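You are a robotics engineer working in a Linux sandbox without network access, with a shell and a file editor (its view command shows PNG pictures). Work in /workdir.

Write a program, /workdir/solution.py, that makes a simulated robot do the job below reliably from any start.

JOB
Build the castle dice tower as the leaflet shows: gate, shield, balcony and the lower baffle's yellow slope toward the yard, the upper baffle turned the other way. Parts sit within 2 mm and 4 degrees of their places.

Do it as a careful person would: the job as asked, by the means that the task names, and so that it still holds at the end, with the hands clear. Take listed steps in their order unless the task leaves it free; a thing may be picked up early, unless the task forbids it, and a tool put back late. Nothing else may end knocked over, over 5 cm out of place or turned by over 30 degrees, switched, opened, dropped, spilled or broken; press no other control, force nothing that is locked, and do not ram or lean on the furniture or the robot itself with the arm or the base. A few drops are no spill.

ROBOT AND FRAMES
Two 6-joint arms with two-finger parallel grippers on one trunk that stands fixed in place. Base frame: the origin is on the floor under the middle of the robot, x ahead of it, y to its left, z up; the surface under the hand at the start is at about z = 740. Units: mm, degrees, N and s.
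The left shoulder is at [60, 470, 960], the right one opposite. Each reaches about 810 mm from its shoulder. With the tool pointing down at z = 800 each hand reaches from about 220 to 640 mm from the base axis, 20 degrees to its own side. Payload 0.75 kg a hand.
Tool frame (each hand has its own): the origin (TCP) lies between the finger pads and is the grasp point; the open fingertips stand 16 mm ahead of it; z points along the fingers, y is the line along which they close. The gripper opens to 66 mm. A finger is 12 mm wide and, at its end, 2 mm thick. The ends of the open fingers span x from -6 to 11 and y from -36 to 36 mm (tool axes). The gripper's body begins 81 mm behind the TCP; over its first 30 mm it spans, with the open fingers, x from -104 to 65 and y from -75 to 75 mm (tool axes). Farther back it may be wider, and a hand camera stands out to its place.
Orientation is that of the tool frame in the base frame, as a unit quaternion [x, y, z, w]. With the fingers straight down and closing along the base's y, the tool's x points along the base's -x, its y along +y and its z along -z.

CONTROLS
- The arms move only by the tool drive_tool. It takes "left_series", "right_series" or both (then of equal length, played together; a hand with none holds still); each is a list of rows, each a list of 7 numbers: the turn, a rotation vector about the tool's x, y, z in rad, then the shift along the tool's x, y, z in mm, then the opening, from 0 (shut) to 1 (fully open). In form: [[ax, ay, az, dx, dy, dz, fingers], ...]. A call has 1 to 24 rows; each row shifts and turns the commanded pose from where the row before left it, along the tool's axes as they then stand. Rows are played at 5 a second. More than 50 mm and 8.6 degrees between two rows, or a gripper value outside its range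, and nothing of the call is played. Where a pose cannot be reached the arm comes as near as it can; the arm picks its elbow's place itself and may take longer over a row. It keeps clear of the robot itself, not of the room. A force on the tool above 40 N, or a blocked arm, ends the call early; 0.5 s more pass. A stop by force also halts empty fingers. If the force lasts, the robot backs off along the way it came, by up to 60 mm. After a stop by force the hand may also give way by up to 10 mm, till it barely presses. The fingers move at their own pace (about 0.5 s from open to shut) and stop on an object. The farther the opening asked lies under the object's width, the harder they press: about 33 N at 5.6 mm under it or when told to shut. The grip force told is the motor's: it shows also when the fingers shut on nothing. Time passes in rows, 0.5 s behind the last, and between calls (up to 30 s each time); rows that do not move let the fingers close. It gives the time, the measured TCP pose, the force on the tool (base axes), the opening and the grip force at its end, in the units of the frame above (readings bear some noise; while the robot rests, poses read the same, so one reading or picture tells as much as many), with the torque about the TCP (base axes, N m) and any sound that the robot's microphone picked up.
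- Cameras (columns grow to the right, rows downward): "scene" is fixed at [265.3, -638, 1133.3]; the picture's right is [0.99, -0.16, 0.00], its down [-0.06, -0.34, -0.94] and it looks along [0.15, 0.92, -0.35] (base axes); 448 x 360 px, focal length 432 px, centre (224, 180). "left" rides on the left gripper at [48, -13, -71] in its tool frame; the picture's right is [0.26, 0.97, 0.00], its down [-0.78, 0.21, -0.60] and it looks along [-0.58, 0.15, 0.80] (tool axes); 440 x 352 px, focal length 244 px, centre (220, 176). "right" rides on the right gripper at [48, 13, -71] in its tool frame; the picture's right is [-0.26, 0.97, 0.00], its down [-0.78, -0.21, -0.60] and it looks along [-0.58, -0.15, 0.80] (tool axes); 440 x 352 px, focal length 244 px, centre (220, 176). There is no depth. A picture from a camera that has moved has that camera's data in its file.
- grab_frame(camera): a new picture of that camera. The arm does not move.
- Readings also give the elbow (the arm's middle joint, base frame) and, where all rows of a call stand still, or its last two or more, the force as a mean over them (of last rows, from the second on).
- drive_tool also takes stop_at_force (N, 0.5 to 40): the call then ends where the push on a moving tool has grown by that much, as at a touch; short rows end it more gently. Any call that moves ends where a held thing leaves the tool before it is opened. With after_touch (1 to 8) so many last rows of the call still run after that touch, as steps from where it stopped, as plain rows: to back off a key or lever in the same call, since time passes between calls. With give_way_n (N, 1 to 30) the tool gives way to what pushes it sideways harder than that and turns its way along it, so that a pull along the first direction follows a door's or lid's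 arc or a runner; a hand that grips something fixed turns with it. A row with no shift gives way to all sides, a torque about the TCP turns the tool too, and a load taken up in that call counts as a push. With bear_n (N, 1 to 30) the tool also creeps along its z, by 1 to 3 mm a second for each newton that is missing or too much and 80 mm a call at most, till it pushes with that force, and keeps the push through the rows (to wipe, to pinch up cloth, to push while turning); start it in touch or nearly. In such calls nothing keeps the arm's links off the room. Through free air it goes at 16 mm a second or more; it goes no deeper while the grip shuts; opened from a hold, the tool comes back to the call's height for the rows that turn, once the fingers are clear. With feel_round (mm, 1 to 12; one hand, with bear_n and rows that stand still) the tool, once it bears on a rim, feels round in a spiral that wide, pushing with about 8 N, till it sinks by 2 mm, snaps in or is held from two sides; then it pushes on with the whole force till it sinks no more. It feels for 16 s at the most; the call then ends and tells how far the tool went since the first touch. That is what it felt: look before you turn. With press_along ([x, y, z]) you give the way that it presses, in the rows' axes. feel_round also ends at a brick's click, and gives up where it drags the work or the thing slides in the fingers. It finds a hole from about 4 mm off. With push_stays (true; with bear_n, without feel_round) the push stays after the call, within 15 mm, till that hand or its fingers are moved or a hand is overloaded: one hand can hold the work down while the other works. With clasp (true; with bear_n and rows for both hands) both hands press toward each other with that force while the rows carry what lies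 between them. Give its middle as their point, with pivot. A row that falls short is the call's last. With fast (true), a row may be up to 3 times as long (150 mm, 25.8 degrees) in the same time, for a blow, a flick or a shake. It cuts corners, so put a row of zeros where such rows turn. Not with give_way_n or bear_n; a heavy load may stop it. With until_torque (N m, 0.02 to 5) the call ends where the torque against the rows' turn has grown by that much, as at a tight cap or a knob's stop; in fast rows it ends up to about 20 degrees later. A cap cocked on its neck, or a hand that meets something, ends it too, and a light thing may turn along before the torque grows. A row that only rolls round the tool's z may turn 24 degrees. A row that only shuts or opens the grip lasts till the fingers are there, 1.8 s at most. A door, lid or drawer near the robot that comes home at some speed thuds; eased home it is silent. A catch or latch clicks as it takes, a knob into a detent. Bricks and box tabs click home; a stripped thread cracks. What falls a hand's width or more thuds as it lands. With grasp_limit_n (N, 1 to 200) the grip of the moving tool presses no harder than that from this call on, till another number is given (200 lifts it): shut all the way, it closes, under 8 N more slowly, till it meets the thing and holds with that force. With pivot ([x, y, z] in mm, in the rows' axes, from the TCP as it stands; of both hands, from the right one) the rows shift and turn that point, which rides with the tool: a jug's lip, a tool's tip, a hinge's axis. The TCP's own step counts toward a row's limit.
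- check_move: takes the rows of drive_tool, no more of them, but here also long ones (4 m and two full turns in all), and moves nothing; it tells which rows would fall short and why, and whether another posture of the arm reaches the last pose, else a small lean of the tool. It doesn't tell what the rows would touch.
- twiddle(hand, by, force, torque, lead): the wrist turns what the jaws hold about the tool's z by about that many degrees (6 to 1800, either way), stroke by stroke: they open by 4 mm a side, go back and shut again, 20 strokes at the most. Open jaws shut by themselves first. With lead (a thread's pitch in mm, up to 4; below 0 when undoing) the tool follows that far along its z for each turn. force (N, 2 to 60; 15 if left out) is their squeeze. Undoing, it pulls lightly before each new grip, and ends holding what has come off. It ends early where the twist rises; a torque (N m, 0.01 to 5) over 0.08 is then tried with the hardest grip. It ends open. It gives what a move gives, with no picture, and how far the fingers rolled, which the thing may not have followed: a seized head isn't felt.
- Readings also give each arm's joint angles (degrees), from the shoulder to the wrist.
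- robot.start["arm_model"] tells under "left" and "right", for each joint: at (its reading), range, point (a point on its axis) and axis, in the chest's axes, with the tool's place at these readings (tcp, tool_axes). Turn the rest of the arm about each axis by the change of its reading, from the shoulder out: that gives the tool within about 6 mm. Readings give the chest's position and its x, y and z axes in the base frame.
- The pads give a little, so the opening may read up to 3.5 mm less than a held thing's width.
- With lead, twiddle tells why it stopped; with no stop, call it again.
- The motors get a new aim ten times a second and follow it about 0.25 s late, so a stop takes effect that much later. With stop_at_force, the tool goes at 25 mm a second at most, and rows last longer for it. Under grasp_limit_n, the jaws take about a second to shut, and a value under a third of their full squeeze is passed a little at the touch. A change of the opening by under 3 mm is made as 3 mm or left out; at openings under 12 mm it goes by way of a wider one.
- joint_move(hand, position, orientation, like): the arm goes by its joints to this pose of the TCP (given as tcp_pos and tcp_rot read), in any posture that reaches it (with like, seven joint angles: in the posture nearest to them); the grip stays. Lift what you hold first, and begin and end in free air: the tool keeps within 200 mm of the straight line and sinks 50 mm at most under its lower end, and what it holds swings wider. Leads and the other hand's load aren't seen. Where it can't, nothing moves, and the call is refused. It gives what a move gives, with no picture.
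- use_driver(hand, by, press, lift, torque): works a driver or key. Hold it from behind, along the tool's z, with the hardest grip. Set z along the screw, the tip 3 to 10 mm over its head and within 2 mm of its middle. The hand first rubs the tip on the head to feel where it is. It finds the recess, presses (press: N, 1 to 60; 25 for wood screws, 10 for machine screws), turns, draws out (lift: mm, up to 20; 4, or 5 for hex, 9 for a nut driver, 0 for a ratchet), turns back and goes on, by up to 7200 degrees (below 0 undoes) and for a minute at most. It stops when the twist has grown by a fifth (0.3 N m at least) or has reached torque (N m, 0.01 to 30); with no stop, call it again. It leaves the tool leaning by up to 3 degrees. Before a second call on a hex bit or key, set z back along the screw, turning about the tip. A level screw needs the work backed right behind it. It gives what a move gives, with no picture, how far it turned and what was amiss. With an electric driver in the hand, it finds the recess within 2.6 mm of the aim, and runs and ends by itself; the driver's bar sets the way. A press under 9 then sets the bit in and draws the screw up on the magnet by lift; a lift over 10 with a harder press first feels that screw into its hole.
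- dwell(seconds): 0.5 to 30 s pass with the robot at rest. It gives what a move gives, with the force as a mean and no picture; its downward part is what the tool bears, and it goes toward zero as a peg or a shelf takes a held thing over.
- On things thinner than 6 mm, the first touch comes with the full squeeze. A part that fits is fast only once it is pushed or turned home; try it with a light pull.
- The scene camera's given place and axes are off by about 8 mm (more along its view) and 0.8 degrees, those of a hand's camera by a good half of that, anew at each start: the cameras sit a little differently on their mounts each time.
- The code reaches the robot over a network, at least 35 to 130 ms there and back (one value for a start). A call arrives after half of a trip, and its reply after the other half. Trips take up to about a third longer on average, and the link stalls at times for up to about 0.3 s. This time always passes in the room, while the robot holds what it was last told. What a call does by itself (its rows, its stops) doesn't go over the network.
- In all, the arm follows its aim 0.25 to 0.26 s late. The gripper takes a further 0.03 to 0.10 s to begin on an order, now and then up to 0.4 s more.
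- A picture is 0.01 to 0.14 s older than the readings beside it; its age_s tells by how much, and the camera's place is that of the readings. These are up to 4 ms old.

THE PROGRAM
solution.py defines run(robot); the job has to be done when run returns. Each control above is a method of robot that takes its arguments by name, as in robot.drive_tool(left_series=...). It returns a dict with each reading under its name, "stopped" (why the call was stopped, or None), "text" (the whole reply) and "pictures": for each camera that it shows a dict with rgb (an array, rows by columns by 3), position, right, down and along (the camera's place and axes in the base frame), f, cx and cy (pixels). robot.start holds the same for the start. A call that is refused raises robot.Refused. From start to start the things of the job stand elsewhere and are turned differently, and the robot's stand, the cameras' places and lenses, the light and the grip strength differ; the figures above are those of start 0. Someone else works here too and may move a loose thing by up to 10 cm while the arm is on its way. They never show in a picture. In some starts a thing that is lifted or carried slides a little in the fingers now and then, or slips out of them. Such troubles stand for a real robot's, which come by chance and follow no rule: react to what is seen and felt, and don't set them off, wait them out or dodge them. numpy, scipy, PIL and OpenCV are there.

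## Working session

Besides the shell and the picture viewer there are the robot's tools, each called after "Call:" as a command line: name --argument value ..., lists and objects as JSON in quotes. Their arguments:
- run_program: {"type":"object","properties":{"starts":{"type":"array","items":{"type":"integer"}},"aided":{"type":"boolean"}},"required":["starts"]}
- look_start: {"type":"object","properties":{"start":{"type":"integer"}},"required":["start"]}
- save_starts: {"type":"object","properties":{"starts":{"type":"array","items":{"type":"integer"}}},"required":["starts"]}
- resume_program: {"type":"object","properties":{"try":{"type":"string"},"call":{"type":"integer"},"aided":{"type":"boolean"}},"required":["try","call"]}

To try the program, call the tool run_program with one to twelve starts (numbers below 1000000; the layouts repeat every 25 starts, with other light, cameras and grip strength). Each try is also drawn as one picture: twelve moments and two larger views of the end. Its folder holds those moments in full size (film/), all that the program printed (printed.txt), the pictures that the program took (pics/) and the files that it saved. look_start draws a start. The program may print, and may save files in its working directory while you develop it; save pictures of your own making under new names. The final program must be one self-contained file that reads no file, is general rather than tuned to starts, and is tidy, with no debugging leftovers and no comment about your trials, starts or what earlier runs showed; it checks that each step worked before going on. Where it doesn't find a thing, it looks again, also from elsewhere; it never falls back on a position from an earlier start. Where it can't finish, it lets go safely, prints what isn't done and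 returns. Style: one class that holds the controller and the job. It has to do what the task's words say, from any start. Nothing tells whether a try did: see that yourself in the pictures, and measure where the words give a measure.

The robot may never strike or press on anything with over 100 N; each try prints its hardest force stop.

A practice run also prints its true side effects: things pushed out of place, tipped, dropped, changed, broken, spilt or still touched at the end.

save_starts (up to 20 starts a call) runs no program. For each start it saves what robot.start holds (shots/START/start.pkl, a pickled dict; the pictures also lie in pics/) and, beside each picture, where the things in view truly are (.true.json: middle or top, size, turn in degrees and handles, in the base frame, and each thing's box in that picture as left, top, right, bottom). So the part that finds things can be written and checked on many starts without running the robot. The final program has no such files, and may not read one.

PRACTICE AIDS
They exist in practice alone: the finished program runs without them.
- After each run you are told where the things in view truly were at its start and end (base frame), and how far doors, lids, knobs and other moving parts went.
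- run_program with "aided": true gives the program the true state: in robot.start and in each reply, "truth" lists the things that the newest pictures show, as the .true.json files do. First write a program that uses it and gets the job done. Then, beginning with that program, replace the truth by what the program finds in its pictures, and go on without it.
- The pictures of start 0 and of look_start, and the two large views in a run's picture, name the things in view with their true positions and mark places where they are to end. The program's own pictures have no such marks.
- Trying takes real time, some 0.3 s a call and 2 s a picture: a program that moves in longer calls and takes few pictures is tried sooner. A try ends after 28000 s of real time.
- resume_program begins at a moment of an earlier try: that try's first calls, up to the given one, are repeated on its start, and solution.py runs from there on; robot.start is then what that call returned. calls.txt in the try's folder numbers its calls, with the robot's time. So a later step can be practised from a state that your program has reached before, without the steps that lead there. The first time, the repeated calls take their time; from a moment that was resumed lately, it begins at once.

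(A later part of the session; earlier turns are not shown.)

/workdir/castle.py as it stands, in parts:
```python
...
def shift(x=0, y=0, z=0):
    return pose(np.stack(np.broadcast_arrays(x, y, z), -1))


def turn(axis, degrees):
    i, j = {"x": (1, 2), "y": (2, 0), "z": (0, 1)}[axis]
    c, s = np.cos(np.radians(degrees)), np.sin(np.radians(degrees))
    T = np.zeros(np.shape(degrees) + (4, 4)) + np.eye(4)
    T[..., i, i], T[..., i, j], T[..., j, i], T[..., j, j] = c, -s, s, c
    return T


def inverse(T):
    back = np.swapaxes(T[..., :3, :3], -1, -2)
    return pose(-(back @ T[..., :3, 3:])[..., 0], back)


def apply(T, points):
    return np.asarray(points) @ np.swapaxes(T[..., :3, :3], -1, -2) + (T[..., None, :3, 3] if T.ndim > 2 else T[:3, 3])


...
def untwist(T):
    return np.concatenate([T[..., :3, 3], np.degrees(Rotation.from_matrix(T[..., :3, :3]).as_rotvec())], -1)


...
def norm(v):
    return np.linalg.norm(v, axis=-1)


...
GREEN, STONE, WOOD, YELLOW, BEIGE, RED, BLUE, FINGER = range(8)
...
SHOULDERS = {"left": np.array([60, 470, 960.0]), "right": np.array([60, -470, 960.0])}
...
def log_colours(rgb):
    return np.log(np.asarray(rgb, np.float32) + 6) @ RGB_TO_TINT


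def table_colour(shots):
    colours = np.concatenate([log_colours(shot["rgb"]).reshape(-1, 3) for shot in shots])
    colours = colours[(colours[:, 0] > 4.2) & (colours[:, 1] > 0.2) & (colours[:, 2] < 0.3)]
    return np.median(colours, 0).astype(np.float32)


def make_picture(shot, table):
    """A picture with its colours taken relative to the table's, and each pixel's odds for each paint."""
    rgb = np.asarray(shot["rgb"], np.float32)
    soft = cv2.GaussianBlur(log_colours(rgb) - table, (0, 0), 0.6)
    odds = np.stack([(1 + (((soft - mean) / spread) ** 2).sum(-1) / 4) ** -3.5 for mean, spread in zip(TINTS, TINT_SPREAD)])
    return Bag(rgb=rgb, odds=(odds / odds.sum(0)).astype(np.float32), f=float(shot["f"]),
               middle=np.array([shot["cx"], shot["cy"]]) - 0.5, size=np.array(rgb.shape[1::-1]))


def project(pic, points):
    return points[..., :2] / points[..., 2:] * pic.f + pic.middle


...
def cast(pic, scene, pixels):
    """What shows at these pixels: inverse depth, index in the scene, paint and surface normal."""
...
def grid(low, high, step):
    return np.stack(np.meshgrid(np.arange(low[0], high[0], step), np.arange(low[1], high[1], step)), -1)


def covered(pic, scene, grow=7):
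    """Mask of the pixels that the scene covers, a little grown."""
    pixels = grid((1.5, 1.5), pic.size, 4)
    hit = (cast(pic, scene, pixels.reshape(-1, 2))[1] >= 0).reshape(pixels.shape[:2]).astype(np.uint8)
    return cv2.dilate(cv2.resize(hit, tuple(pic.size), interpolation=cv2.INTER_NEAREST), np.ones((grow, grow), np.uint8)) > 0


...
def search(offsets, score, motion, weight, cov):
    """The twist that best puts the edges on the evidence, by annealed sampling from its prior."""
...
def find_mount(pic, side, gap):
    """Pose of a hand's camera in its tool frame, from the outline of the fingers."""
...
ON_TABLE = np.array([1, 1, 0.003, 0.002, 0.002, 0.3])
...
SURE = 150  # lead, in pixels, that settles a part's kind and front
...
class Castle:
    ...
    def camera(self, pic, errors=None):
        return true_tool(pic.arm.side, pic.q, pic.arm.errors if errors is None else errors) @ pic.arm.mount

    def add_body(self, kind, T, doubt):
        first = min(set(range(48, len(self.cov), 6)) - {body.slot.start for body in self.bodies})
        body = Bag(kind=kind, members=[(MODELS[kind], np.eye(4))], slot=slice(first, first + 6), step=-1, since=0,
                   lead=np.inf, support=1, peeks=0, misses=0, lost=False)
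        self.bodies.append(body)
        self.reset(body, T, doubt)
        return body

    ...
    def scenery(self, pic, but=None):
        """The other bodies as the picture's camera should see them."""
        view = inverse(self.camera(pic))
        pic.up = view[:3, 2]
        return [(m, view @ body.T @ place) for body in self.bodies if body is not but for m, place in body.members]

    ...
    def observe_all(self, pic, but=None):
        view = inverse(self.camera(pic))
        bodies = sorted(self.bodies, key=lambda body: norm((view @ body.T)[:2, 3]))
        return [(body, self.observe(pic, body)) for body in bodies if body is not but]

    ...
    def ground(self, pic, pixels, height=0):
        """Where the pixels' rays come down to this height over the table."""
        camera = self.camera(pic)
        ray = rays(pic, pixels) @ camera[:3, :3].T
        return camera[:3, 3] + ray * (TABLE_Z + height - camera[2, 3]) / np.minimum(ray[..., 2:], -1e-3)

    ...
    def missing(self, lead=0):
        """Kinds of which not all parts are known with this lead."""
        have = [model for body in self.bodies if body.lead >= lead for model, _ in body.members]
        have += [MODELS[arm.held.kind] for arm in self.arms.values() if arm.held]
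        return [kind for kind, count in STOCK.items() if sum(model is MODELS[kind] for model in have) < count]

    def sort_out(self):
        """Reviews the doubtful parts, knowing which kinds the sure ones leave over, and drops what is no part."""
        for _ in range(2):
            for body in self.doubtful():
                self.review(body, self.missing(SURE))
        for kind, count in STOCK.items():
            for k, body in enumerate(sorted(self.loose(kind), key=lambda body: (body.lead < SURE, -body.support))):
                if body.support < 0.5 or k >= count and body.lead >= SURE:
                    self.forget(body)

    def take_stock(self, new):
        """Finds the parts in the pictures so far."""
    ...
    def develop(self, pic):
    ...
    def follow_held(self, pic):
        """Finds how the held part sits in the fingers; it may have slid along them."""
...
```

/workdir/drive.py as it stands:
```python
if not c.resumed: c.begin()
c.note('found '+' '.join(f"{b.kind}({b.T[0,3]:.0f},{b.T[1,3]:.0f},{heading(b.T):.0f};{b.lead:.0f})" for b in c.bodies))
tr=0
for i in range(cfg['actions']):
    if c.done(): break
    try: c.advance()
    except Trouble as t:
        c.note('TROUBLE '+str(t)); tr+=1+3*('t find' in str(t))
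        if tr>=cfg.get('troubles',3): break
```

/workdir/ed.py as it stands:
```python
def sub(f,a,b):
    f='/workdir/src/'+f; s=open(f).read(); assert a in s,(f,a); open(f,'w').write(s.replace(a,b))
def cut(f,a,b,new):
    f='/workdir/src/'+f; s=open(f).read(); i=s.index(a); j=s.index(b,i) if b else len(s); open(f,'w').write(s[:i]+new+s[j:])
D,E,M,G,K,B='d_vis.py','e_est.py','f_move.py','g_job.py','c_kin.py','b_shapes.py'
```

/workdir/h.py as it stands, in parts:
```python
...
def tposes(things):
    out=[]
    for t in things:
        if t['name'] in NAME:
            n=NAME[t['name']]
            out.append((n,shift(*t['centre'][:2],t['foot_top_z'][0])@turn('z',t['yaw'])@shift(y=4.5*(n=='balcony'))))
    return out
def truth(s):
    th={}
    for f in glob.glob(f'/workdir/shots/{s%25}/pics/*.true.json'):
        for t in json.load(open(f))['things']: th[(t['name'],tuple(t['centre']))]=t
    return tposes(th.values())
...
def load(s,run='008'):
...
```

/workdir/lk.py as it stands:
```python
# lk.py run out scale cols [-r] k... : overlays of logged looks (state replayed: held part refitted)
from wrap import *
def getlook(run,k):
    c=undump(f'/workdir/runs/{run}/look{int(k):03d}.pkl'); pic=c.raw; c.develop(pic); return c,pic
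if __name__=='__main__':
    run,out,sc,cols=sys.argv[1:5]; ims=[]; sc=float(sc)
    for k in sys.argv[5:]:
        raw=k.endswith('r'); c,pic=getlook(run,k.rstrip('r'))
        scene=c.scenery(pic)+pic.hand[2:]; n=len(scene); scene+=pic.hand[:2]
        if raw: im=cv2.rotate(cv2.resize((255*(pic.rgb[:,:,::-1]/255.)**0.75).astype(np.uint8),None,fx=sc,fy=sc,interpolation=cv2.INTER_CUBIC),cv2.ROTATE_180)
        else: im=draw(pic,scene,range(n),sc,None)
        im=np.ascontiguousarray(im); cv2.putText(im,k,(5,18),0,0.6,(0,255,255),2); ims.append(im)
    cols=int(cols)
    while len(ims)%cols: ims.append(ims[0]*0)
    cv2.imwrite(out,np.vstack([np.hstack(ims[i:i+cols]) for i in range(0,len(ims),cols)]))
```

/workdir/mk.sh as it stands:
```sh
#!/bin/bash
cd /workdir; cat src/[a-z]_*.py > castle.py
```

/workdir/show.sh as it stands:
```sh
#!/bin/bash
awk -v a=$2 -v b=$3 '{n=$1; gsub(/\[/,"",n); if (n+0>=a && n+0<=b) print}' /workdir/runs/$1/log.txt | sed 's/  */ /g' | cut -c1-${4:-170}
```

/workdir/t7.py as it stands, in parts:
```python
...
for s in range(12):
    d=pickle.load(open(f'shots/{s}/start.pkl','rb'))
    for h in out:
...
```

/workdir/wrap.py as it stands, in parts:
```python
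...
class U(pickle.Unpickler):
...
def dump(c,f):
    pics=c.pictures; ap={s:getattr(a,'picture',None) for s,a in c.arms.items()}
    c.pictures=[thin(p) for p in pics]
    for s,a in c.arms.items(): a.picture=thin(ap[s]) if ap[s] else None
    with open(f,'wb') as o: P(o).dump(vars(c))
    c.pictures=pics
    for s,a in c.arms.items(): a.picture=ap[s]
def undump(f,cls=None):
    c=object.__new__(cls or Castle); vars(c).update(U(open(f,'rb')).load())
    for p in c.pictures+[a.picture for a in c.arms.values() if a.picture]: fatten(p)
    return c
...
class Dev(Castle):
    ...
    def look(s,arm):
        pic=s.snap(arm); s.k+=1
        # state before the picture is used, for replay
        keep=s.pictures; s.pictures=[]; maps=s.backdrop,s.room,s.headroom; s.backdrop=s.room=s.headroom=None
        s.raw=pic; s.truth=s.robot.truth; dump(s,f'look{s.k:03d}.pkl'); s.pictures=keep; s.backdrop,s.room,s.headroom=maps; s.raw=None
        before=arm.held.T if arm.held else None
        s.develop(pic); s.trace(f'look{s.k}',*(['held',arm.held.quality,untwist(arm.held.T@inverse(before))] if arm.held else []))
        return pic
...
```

```bash
cd /workdir && cat > t30.py <<'E'
from wrap import *
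run=sys.argv[1]; c=undump(sorted(glob.glob(f'runs/{run}/ck*.pkl'))[0]); s=int(run.split('start')[1])
T=dict(truth(s))[sys.argv[2]]; ims=[]
print({k:a.table for k,a in c.arms.items()})
for pic in c.pictures[:14]:
    v=inverse(c.camera(pic)); u=project(pic,apply(v@T,MODELS[sys.argv[2]].centre)).astype(int)
    if (u>35).all() and (u<pic.size-35).all() and not pic.hand_mask[u[1],u[0]]:
        w=np.s_[u[1]-35:u[1]+35,u[0]-35:u[0]+35]; print(pic.arm.side,pic.rgb[u[1],u[0]],log_colours(pic.rgb[u[1],u[0]])-pic.arm.table,pic.odds[:,u[1],u[0]])
        pal=np.array([[0,160,0],[128,128,128],[30,70,130],[0,255,255],[170,220,250],[0,0,255],[255,0,0]],np.uint8)
        ims.append(cv2.resize(np.vstack([pic.rgb[w][:,:,::-1].astype(np.uint8),pal[pic.odds.argmax(0)[w]]]),None,fx=3,fy=3,interpolation=0))
cv2.imwrite('tmp/a.png',np.hstack(ims))
E
python t30.py 029_start57 ramp; ./show.sh 029_start55 90 108 | grep -v settle; ./show.sh 029_start50 350 396 | grep turret
```

```text
{'left': array([4.92, 0.32, 0.01], dtype=float32), 'right': array([ 5.2 ,  0.26, -0.07], dtype=float32)}
left [252. 251. 242.] [ 0.62 -0.32 -0.04] [0.   0.97 0.   0.   0.02 0.   0.  ]
right [255. 255. 208.] [ 0.3  -0.26 -0.13] [0.01 0.85 0.   0.   0.11 0.   0.01]
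 [91 174s] look16 held 0.53 [ 0.56 -0.03 -0.67 0.05 -0.47 -0.05]
 [94 179s] look17 held 0.37 [-0.69 0.58 3.23 -0.75 15.5 -0.65]
 [94 179s] yard found 0.52 0.96 2410 [ 0.07 -0.4 -0.23 -0.31 0.16 0.02]
 [97 183s] look18 held 0.33 [-4.06 -0.85 8.14 0.5 0.27 0.59]
 [97 183s] yard absent 0.24 0.61 2332 [ 0.73 -1.16 0.94 -1.71 -0.03 -0.56]
[97 183s 259r] TROUBLE the yard isn't where it was
 [100 190s] look19 held 0.52 [ 1.69 0.49 6.75 0.3 -5.94 -0.08]
 [100 190s] baffle found 0.42 0.96 1271 [ 0.27 0.37 -0.45 0.15 -0.19 -0.16]
 [105 198s] look20
 [105 198s] ramp found 0.55 0.96 554 [-0.11 0.65 1.87 -0.23 -0.09 0.06]
 [108 203s] look21
 [108 203s] shield found 0.49 0.92 846 [ 0.3 0.65 0.64 0.14 0.09 -0.34]
 [108 203s] turret found 0.45 0.83 145 [-0.25 -0.18 -0.18 -0.23 -0.09 1.22]
 [108 203s] balcony found 0.51 0.91 500 [ 0.18 -0.24 0.3 -0.39 -0.22 -0.09]
 [108 203s] guess yard [0. 0. 1.] 180.0 0.85 0.53
[108 203s 289r] putting the ramp on with the left hand
 [352 620s] top turret absent
 [354 622s] guess turret [ 0. -0.99 0.1 ] 36.0 0.73 0.43
[354 622s 848r] moving the turret with the left hand
 [358 630s] turret absent 0.12 0.4 397 [ 1.67 0.94 4.81 -5.21 15.74 -1.97]
[358 630s 854r] TROUBLE the turret isn't where it was
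 [361 635s] guess turret [ 0. -0.99 0.1 ] 12.0 0.64 0.41
[361 635s 859r] moving the turret with the left hand
 [364 640s] turret absent 0.25 0.83 354 [ -0.48 1.25 2.8 -10.55 12.2 -2.03]
[364 640s 864r] TROUBLE the turret isn't where it was
 [367 646s] guess turret [ 0. -0.99 0.1 ] 12.0 0.64 0.41
[367 646s 868r] moving the turret with the left hand
 [370 651s] turret absent 0.24 0.82 388 [-1.94 1.87 3.63 -7.32 12.6 -2.27]
[370 651s 872r] TROUBLE the turret isn't where it was
 [373 657s] guess turret [ 0. -0.99 0.1 ] 12.0 0.63 0.4
[373 657s 877r] moving the turret with the left hand
 [376 662s] turret found 0.26 0.8 373 [-0.29 2.92 1.86 -7.4 11.11 -1.72]
 [379 667s] turret absent 0.16 0.84 409 [-1.38 -1.04 -5.07 -3.51 2.39 1.09]
[379 667s 884r] TROUBLE the turret isn't where it was
 [383 675s] guess turret [ 0. -0.99 0.1 ] 12.0 0.65 0.43
[383 675s 891r] moving the turret with the left hand
 [386 681s] turret found 0.26 0.84 396 [-0.94 0.04 3.67 -9.99 12.32 -1.59]
 [389 685s] turret absent 0.19 0.88 392 [-1.11 -0.76 -6.7 -6.74 2.61 -0.02]
[389 685s 900r] TROUBLE the turret isn't where it was
 [393 693s] guess turret [ 0. -0.99 0.1 ] 12.0 0.63 0.4
[393 693s 908r] moving the turret with the left hand
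 [396 698s] turret absent 0.25 0.83 395 [-1.34 0.88 3.53 -8.71 12.54 -1.4 ]
[396 698s 912r] TROUBLE the turret isn't where it was
```

View /workdir/tmp/a.png

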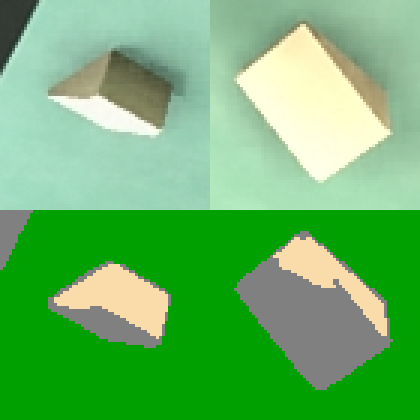

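Call:
save_starts --starts '[100,101,102,103,104,105,106,107,108,109,110,111,125,126,127,128,129,130,131,132]'

```text
shots/100: start.pkl, pics/000_scene.true.json, pics/000_right.true.json, pics/000_left.true.json
shots/101: start.pkl, pics/000_scene.true.json, pics/000_right.true.json, pics/000_left.true.json
shots/102: start.pkl, pics/000_scene.true.json, pics/000_right.true.json, pics/000_left.true.json
shots/103: start.pkl, pics/000_scene.true.json, pics/000_right.true.json, pics/000_left.true.json
shots/104: start.pkl, pics/000_scene.true.json, pics/000_right.true.json, pics/000_left.true.json
shots/105: start.pkl, pics/000_scene.true.json, pics/000_right.true.json, pics/000_left.true.json
shots/106: start.pkl, pics/000_scene.true.json, pics/000_right.true.json, pics/000_left.true.json
shots/107: start.pkl, pics/000_scene.true.json, pics/000_right.true.json, pics/000_left.true.json
shots/108: start.pkl, pics/000_scene.true.json, pics/000_right.true.json, pics/000_left.true.json
shots/109: start.pkl, pics/000_scene.true.json, pics/000_right.true.json, pics/000_left.true.json
shots/110: start.pkl, pics/000_scene.true.json, pics/000_right.true.json, pics/000_left.true.json
shots/111: start.pkl, pics/000_scene.true.json, pics/000_right.true.json, pics/000_left.true.json
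shots/125: start.pkl, pics/000_scene.true.json, pics/000_right.true.json, pics/000_left.true.json
shots/126: start.pkl, pics/000_scene.true.json, pics/000_right.true.json, pics/000_left.true.json
shots/127: start.pkl, pics/000_scene.true.json, pics/000_right.true.json, pics/000_left.true.json
shots/128: start.pkl, pics/000_scene.true.json, pics/000_right.true.json, pics/000_left.true.json
shots/129: start.pkl, pics/000_scene.true.json, pics/000_right.true.json, pics/000_left.true.json
shots/130: start.pkl, pics/000_scene.true.json, pics/000_right.true.json, pics/000_left.true.json
shots/131: start.pkl, pics/000_scene.true.json, pics/000_right.true.json, pics/000_left.true.json
shots/132: start.pkl, pics/000_scene.true.json, pics/000_right.true.json, pics/000_left.true.json
```

Call:
save_starts --starts '[133,134,135,136,150,151,152,153,154,155,156,157,158,159,160,161,175,176,177,178]'

```text
shots/133: start.pkl, pics/000_scene.true.json, pics/000_right.true.json, pics/000_left.true.json
shots/134: start.pkl, pics/000_scene.true.json, pics/000_right.true.json, pics/000_left.true.json
shots/135: start.pkl, pics/000_scene.true.json, pics/000_right.true.json, pics/000_left.true.json
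shots/136: start.pkl, pics/000_scene.true.json, pics/000_right.true.json, pics/000_left.true.json
shots/150: start.pkl, pics/000_scene.true.json, pics/000_right.true.json, pics/000_left.true.json
shots/151: start.pkl, pics/000_scene.true.json, pics/000_right.true.json, pics/000_left.true.json
shots/152: start.pkl, pics/000_scene.true.json, pics/000_right.true.json, pics/000_left.true.json
shots/153: start.pkl, pics/000_scene.true.json, pics/000_right.true.json, pics/000_left.true.json
shots/154: start.pkl, pics/000_scene.true.json, pics/000_right.true.json, pics/000_left.true.json
shots/155: start.pkl, pics/000_scene.true.json, pics/000_right.true.json, pics/000_left.true.json
shots/156: start.pkl, pics/000_scene.true.json, pics/000_right.true.json, pics/000_left.true.json
shots/157: start.pkl, pics/000_scene.true.json, pics/000_right.true.json, pics/000_left.true.json
shots/158: start.pkl, pics/000_scene.true.json, pics/000_right.true.json, pics/000_left.true.json
shots/159: start.pkl, pics/000_scene.true.json, pics/000_right.true.json, pics/000_left.true.json
shots/160: start.pkl, pics/000_scene.true.json, pics/000_right.true.json, pics/000_left.true.json
shots/161: start.pkl, pics/000_scene.true.json, pics/000_right.true.json, pics/000_left.true.json
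shots/175: start.pkl, pics/000_scene.true.json, pics/000_right.true.json, pics/000_left.true.json
shots/176: start.pkl, pics/000_scene.true.json, pics/000_right.true.json, pics/000_left.true.json
shots/177: start.pkl, pics/000_scene.true.json, pics/000_right.true.json, pics/000_left.true.json
shots/178: start.pkl, pics/000_scene.true.json, pics/000_right.true.json, pics/000_left.true.json
```

Call:
save_starts --starts '[179,180,181,182,183,184,185,186,200,201,202,203,204,205,206,207,208,209,210,57]'

```text
shots/179: start.pkl, pics/000_scene.true.json, pics/000_right.true.json, pics/000_left.true.json
shots/180: start.pkl, pics/000_scene.true.json, pics/000_right.true.json, pics/000_left.true.json
shots/181: start.pkl, pics/000_scene.true.json, pics/000_right.true.json, pics/000_left.true.json
shots/182: start.pkl, pics/000_scene.true.json, pics/000_right.true.json, pics/000_left.true.json
shots/183: start.pkl, pics/000_scene.true.json, pics/000_right.true.json, pics/000_left.true.json
shots/184: start.pkl, pics/000_scene.true.json, pics/000_right.true.json, pics/000_left.true.json
shots/185: start.pkl, pics/000_scene.true.json, pics/000_right.true.json, pics/000_left.true.json
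shots/186: start.pkl, pics/000_scene.true.json, pics/000_right.true.json, pics/000_left.true.json
shots/200: start.pkl, pics/000_scene.true.json, pics/000_right.true.json, pics/000_left.true.json
shots/201: start.pkl, pics/000_scene.true.json, pics/000_right.true.json, pics/000_left.true.json
shots/202: start.pkl, pics/000_scene.true.json, pics/000_right.true.json, pics/000_left.true.json
shots/203: start.pkl, pics/000_scene.true.json, pics/000_right.true.json, pics/000_left.true.json
shots/204: start.pkl, pics/000_scene.true.json, pics/000_right.true.json, pics/000_left.true.json
shots/205: start.pkl, pics/000_scene.true.json, pics/000_right.true.json, pics/000_left.true.json
shots/206: start.pkl, pics/000_scene.true.json, pics/000_right.true.json, pics/000_left.true.json
shots/207: start.pkl, pics/000_scene.true.json, pics/000_right.true.json, pics/000_left.true.json
shots/208: start.pkl, pics/000_scene.true.json, pics/000_right.true.json, pics/000_left.true.json
shots/209: start.pkl, pics/000_scene.true.json, pics/000_right.true.json, pics/000_left.true.json
shots/210: start.pkl, pics/000_scene.true.json, pics/000_right.true.json, pics/000_left.true.json
shots/57: start.pkl, pics/000_scene.true.json, pics/000_right.true.json, pics/000_left.true.json
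```

```bash
cd /workdir && cat > t31.py <<'E'
from h import *
S=sorted(int(d) for d in os.listdir('shots')); rows=[]
for s in S:
    st=pickle.load(open(f'shots/{s}/start.pkl','rb'))
    for side in SHOULDERS:
        sh=st['pictures'][side]; t=table_colour([sh]); rows.append((s,side,t,np.asarray(sh['rgb'])))
T=np.array([r[2] for r in rows]); print(len(T),np.percentile(T,[0,5,50,95,100],axis=0))
sel=[]
for k in range(3):
    o=np.argsort(T[:,k]); sel+=list(o[:2])+list(o[-2:])
ims=[]
for i in sel:
    im=cv2.resize(cv2.rotate(rows[i][3][:,:,::-1].astype(np.uint8),cv2.ROTATE_180),None,fx=0.8,fy=0.8); cv2.putText(im,f'{rows[i][0]}{rows[i][1][0]} {T[i]}',(5,18),0,0.5,(0,0,255),2); ims.append(im)
cv2.imwrite('tmp/a.png',np.vstack([np.hstack(ims[i:i+4]) for i in (0,4,8)]))
E
python t31.py
```

```text
144 [[ 4.56  0.22 -0.18]
 [ 4.71  0.25 -0.08]
 [ 4.9   0.32 -0.01]
 [ 5.1   0.36  0.06]
 [ 5.23  0.4   0.11]]
```

View /workdir/tmp/a.png

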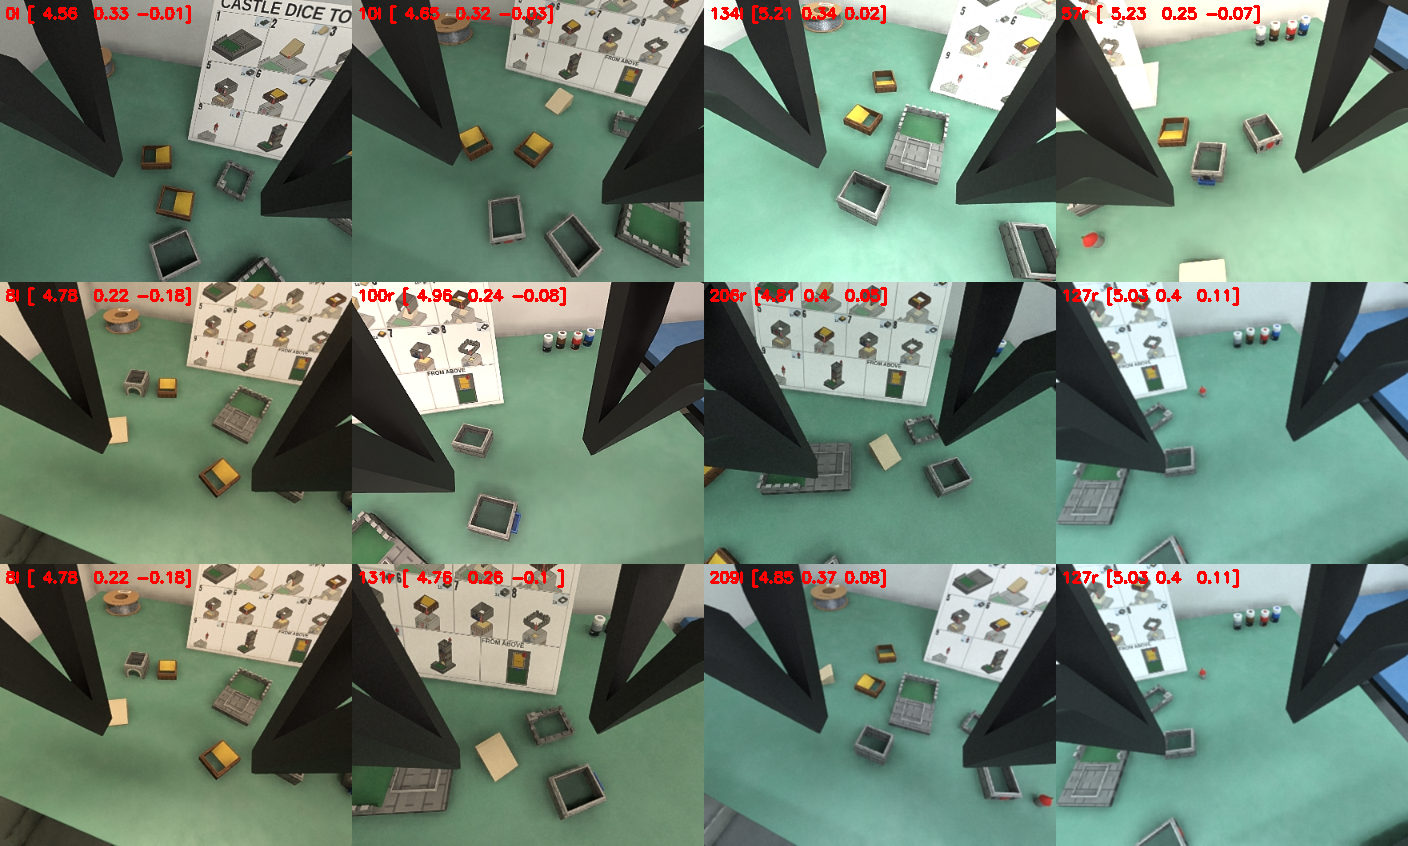

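```bash
cd /workdir && cat > t32.py <<'E'
# labelled start pictures
from h import *
S=sorted(int(d) for d in os.listdir('shots'))[int(sys.argv[1])::2]; out=[]
for s in S:
    st=pickle.load(open(f'shots/{s}/start.pkl','rb')); c=Castle(Bag(start=st))
    th={}
    for f in glob.glob(f'shots/{s}/pics/*.true.json'):
        for t in json.load(open(f))['things']: th[(t['name'],tuple(t['centre']))]=t
    for k,T in tposes(th.values()): c.add_body(k,T,ON_TABLE*0.5)
    for side,arm in c.arms.items():
        sh=st['pictures'][side]; arm.table=table_colour([sh]); arm.mount=find_mount(make_picture(sh,arm.table),side,66)
        pic=c.develop(Bag(arm=arm,q=arm.q,gap=66,shot=sh,clock=0)); v=c.observe_all(pic)
        if sum(x=='found' for _,x in v)<2: print(s,side,[(b.kind,x) for b,x in v if x!='unseen']); continue
        scene=c.scenery(pic); _,who,paint,_=cast(pic,scene,grid((0,0),pic.size,1).reshape(-1,2))
        who=who.reshape(352,440); paint=paint.reshape(352,440); g=c.ground(pic,grid((0,0),pic.size,1))
        table=(g[...,0]>260)&(g[...,0]<620)&(np.abs(g[...,1])<450)&~covered(pic,scene)
        out.append(dict(s=s,side=side,shot=sh,table=arm.table,who=who.astype(np.int8),paint=paint.astype(np.int8),hand=pic.hand_mask,bare=table,kinds=[b.kind for b in c.bodies],
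           dist=[norm(T[:3,3]) for _,T in scene]))
        ab=[b.kind for b,x in v if x=='absent']
        if ab: print(s,side,'absent',ab,flush=True)
pickle.dump(out,open(f'tmp/lab{sys.argv[1]}.pkl','wb'))
E
(python t32.py 0 > tmp/o1 2>&1 & python t32.py 1 > tmp/o2 2>&1; wait); cat tmp/o1 tmp/o2
```

```text
10 right [('yard', 'found')]
101 left absent ['crown']
103 right []
126 left absent ['crown']
106 right absent ['crown']
150 right absent ['shield']
175 left absent ['crown']
175 right absent ['shield']
204 left []
```

```bash
cd /workdir && cat > t33.py <<'E'
from h import *
L=pickle.load(open('tmp/lab0.pkl','rb'))+pickle.load(open('tmp/lab1.pkl','rb'))
PN='GREEN STONE WOOD YELLOW BEIGE RED BLUE'.split()
def evaluate(make,gain):
    res={}; 
    for l in L:
        sh=dict(l['shot'],rgb=np.minimum(255,np.round(np.asarray(l['shot']['rgb'],np.float32)*gain)))
        if gain>1 and l['table'][0]+np.log(gain)>5.32: continue
        pic=make(sh,table_colour([sh])); ok=~l['hand']
        res.setdefault('table',[]).append(((pic.odds[GREEN]>0.5)[l['bare']&ok].mean(),l['s']))
        for k,kind in enumerate(l['kinds']):
            m=(l['who']==k)&ok&(l['paint']>0)
            if m.sum()<(100 if kind=='turret' else 500) or l['dist'][k]>450: continue
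            p=l['paint'][m]; o=pic.odds[:,m]; res.setdefault(kind,[]).append(((o[p,np.arange(len(p))]-o[0]).mean(),l['s']))
    for k,v in sorted(res.items()):
        v=np.array(sorted(v)); print(f'  {k:8s}',len(v),'low',v[:4,0],v[:4,1].astype(int),'p10',np.percentile(v[:,0],[10,50]))
if __name__=='__main__':
    for g in map(float,sys.argv[1:]): print(g); evaluate(make_picture,g)
E
python t33.py 1 1.3
```

```text
1.0
  baffle   63 low [0.46 0.73 0.73 0.74] [106 201 131 206] p10 [0.76 0.79]
  balcony  50 low [0.8  0.81 0.83 0.83] [  8 109   1 158] p10 [0.85 0.9 ]
  crown    31 low [0.77 0.79 0.8  0.82] [153 108 133 181] p10 [0.82 0.9 ]
  gate     43 low [0.9  0.9  0.9  0.91] [185 159 129   4] p10 [0.91 0.94]
  ramp     36 low [-0.01  0.81  0.86  0.87] [ 57 132 183 109] p10 [0.88 0.93]
  shield   62 low [0.73 0.79 0.8  0.81] [102   8 127 109] p10 [0.83 0.91]
  table    141 low [0.98 1.   1.   1.  ] [175   7 176 101] p10 [1. 1.]
  turret   41 low [0.62 0.63 0.64 0.68] [200   3 159   4] p10 [0.69 0.74]
  yard     68 low [0.62 0.78 0.78 0.79] [153 185 200   0] p10 [0.83 0.9 ]
1.3
  baffle   56 low [0.54 0.72 0.72 0.74] [131 206 108 206] p10 [0.75 0.79]
  balcony  42 low [0.81 0.83 0.83 0.84] [109   1 158 106] p10 [0.85 0.91]
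  crown    27 low [0.78 0.82 0.82 0.83] [153 181 152 157] p10 [0.83 0.9 ]
  gate     42 low [0.9  0.9  0.9  0.91] [185 159 129   4] p10 [0.91 0.94]
  ramp     33 low [0.03 0.04 0.16 0.19] [155 132 156 130] p10 [0.2  0.84]
  shield   54 low [0.73 0.8  0.8  0.81] [102 127 109 136] p10 [0.84 0.92]
  table    127 low [0.98 1.   1.   1.  ] [175 152   7 176] p10 [1. 1.]
  turret   35 low [0.62 0.63 0.68 0.7 ] [200   3   4 184] p10 [0.7  0.75]
  yard     64 low [0.62 0.78 0.78 0.78] [153   0 185 200] p10 [0.82 0.9 ]
```

```bash
cd /workdir && python - <<'E'
from ed import *
sub(D,'''    return Bag(rgb=rgb, odds=(odds / odds.sum(0)).astype(np.float32), f=float(shot["f"]),
''','''    odds /= odds.sum(0)
    odds[BEIGE] += 0.85 * odds[STONE] * (soft[..., 0] > 0.15)  # strong light washes beige out to white
    return Bag(rgb=rgb, odds=odds.astype(np.float32), f=float(shot["f"]),
''')
sub(D,'(colours[:, 1] > 0.2)','(colours[:, 1] > 0.15)')
E
./mk.sh; python t33.py 1 1.3 | grep "ramp\|table"; cat > t34.py <<'E'
# replay the surveys of logged runs: t34.py gain part
from wrap import *
gain=float(sys.argv[1])
for d in sorted(glob.glob('runs/02[05789]_start*')+glob.glob('runs/0[3-9]*_start*'))[int(sys.argv[2])::2]:
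    ck=sorted(glob.glob(d+'/ck*.pkl'))
    if not ck: continue
    old=U(open(ck[0],'rb')).load(); s=int(d.split('start')[1]); st=pickle.load(open('shots/0/start.pkl','rb')); c=Castle(Bag(start=st))
    raw=[Bag(arm=c.arms[p.arm.side],q=p.q,gap=p.gap,clock=1,shot=dict(p.shot,rgb=np.minimum(255,np.asarray(p.shot['rgb'])*min(gain,np.exp(5.3-p.arm.table[0]))))) for p in old['pictures'][:14]]
    for arm in c.arms.values():
        shots=[p.shot for p in raw if p.arm is arm]; arm.table=table_colour(shots)
        arm.mount=find_mount(make_picture(dict(shots[0],rgb=np.max([x['rgb'] for x in shots],0)),arm.table),arm.side,66)
    gone=[]; f0=c.forget
    def fg(b):
        if b.lead<np.inf: gone.append(f'{b.kind}({b.T[0,3]:.0f},{b.T[1,3]:.0f};{b.support:.2f})')
        f0(b)
    c.forget=fg; t0=time.time(); c.take_stock([c.develop(p) for p in raw]); tr=truth(s); bad=[]
    for b in c.bodies:
        k,T=min(tr,key=lambda t:norm(t[1][:2,3]-b.T[:2,3])); e=untwist(inverse(T)@b.T)
        if k!=b.kind or norm(e[:2])>25 or abs(e[5])>8 and k!='turret' or b.lead<SURE: bad.append(f'{b.kind}/{k} d{norm(e[:2]):.0f} a{e[5]:.0f} lead{b.lead:.0f}')
    print(d[5:],'min support %.2f'%min(b.support for b in c.bodies),c.missing() or '',bad or '',gone or '',flush=True)
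E
(python t34.py 1.3 0 > tmp/o1 2>&1 & python t34.py 1.3 1 > tmp/o2 2>&1; wait); cat tmp/o1 tmp/o2
```

```text
  ramp     36 low [0.8  0.87 0.88 0.9 ] [ 57 183 109 186] p10 [0.91 0.94]
  table    141 low [0.98 1.   1.   1.  ] [175   7 176 101] p10 [1. 1.]
  ramp     33 low [0.77 0.82 0.83 0.84] [132 155 130 156] p10 [0.84 0.92]
  table    127 low [0.98 1.   1.   1.  ] [175 152   7 176] p10 [1. 1.]
020_start1 min support 0.69   
020_start3 min support 0.74   
020_start7 min support 0.67   
025_start1 min support 0.70   
025_start11 min support 0.75   
025_start8 min support 0.57   
027_start25 min support 0.73   
027_start28 min support 0.76   
027_start31 min support 0.65   
028_start26 min support 0.73   
028_start33 min support 0.67   
028_start35 min support 0.74   
029_start50 min support 0.73   
029_start54 min support 0.70 ['balcony'] ['shield/balcony d8 a-0 lead5', 'shield/shield d7 a-0 lead78'] 
029_start56 min support 0.70   
020_start2 min support 0.73   
020_start6 min support 0.70   
020_start8 min support 0.57   
025_start10 min support 0.76   
025_start7 min support 0.67   
025_start9 min support 0.76   
027_start27 min support 0.69   
027_start30 min support 0.70   
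027_start32 min support 0.73   
028_start29 min support 0.75 ['balcony'] ['shield/balcony d8 a0 lead2', 'shield/shield d8 a0 lead76'] 
028_start34 min support 0.77   
028_start36 min support 0.72   
029_start53 min support 0.70   
029_start55 min support 0.73   
029_start57 min support 0.73   
```

```bash
cd /workdir && python - <<'E'
from ed import *
sub(E,'if body.support < 0.5 or','if body.support < 0.42 or')
E
./mk.sh; cat > t35.py <<'E'
# follow_held under synthetic slides
from wrap import *
from lk import getlook
import re
rng=np.random.default_rng(1); cases=[]
for f in sorted(glob.glob('runs/02[79]_start*/log.txt')):
    for l in open(f):
        m=re.search(r'\] look(\d+) held ([\d.]+)',l)
        if m and float(m[2])>0.3: cases.append((f.split('/')[1],int(m[1])))
cases=[cases[i] for i in rng.permutation(len(cases))[:300]][int(sys.argv[1])::2]; res={}; t1=0
for run,k in cases:
    c,pic=getlook(run,k); h=pic.arm.held; T=h.T; q0=h.quality; pic.hand=pic.hand[:2]
    z=rng.uniform(0,18); a=rng.normal(0,0.5*z); h.T=shift(3+rng.normal(0,0.1*z),0,12-z)@turn('y',a)@shift(-3,0,-12)@T
    t0=time.time(); c.follow_held(pic); t1+=time.time()-t0; e=untwist(inverse(T)@h.T); ok=norm(e[:3])<1.5 and norm(e[3:5])<2.5
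    res.setdefault(h.kind,[]).append(ok)
    if not ok and len(sys.argv)>2: print(run,k,h.kind,'z%.0f a%.0f'%(z,a),'%.2f>%.2f'%(q0,h.quality),e.round(1))
print({k:f'{sum(v)}/{len(v)}' for k,v in sorted(res.items())},'%.2fs'%(t1/len(cases)))
E
(python t35.py 0 > tmp/o1 2>&1 & python t35.py 1 > tmp/o2 2>&1; wait); cat tmp/o1 tmp/o2; python lk.py 029_start55 tmp/b.png 1.2 3 16 17 18; python lk.py 029_start50 tmp/c.png 1.2 3 $(./show.sh 029_start50 354 364 | grep -o "look[0-9]*" | sed 's/look//' | sed -n '1p;2p;4p'); python -c "
import cv2,numpy as np
cv2.imwrite('tmp/a.png',np.vstack([cv2.imread('tmp/b.png'),cv2.imread('tmp/c.png')]))"
```

```text
{'baffle': '28/31', 'balcony': '19/19', 'crown': '16/17', 'gate': '16/16', 'ramp': '20/23', 'shield': '22/22', 'turret': '12/22'} 0.22s
{'baffle': '29/32', 'balcony': '19/20', 'crown': '16/17', 'gate': '21/22', 'ramp': '14/20', 'shield': '16/16', 'turret': '15/23'} 0.23s
```

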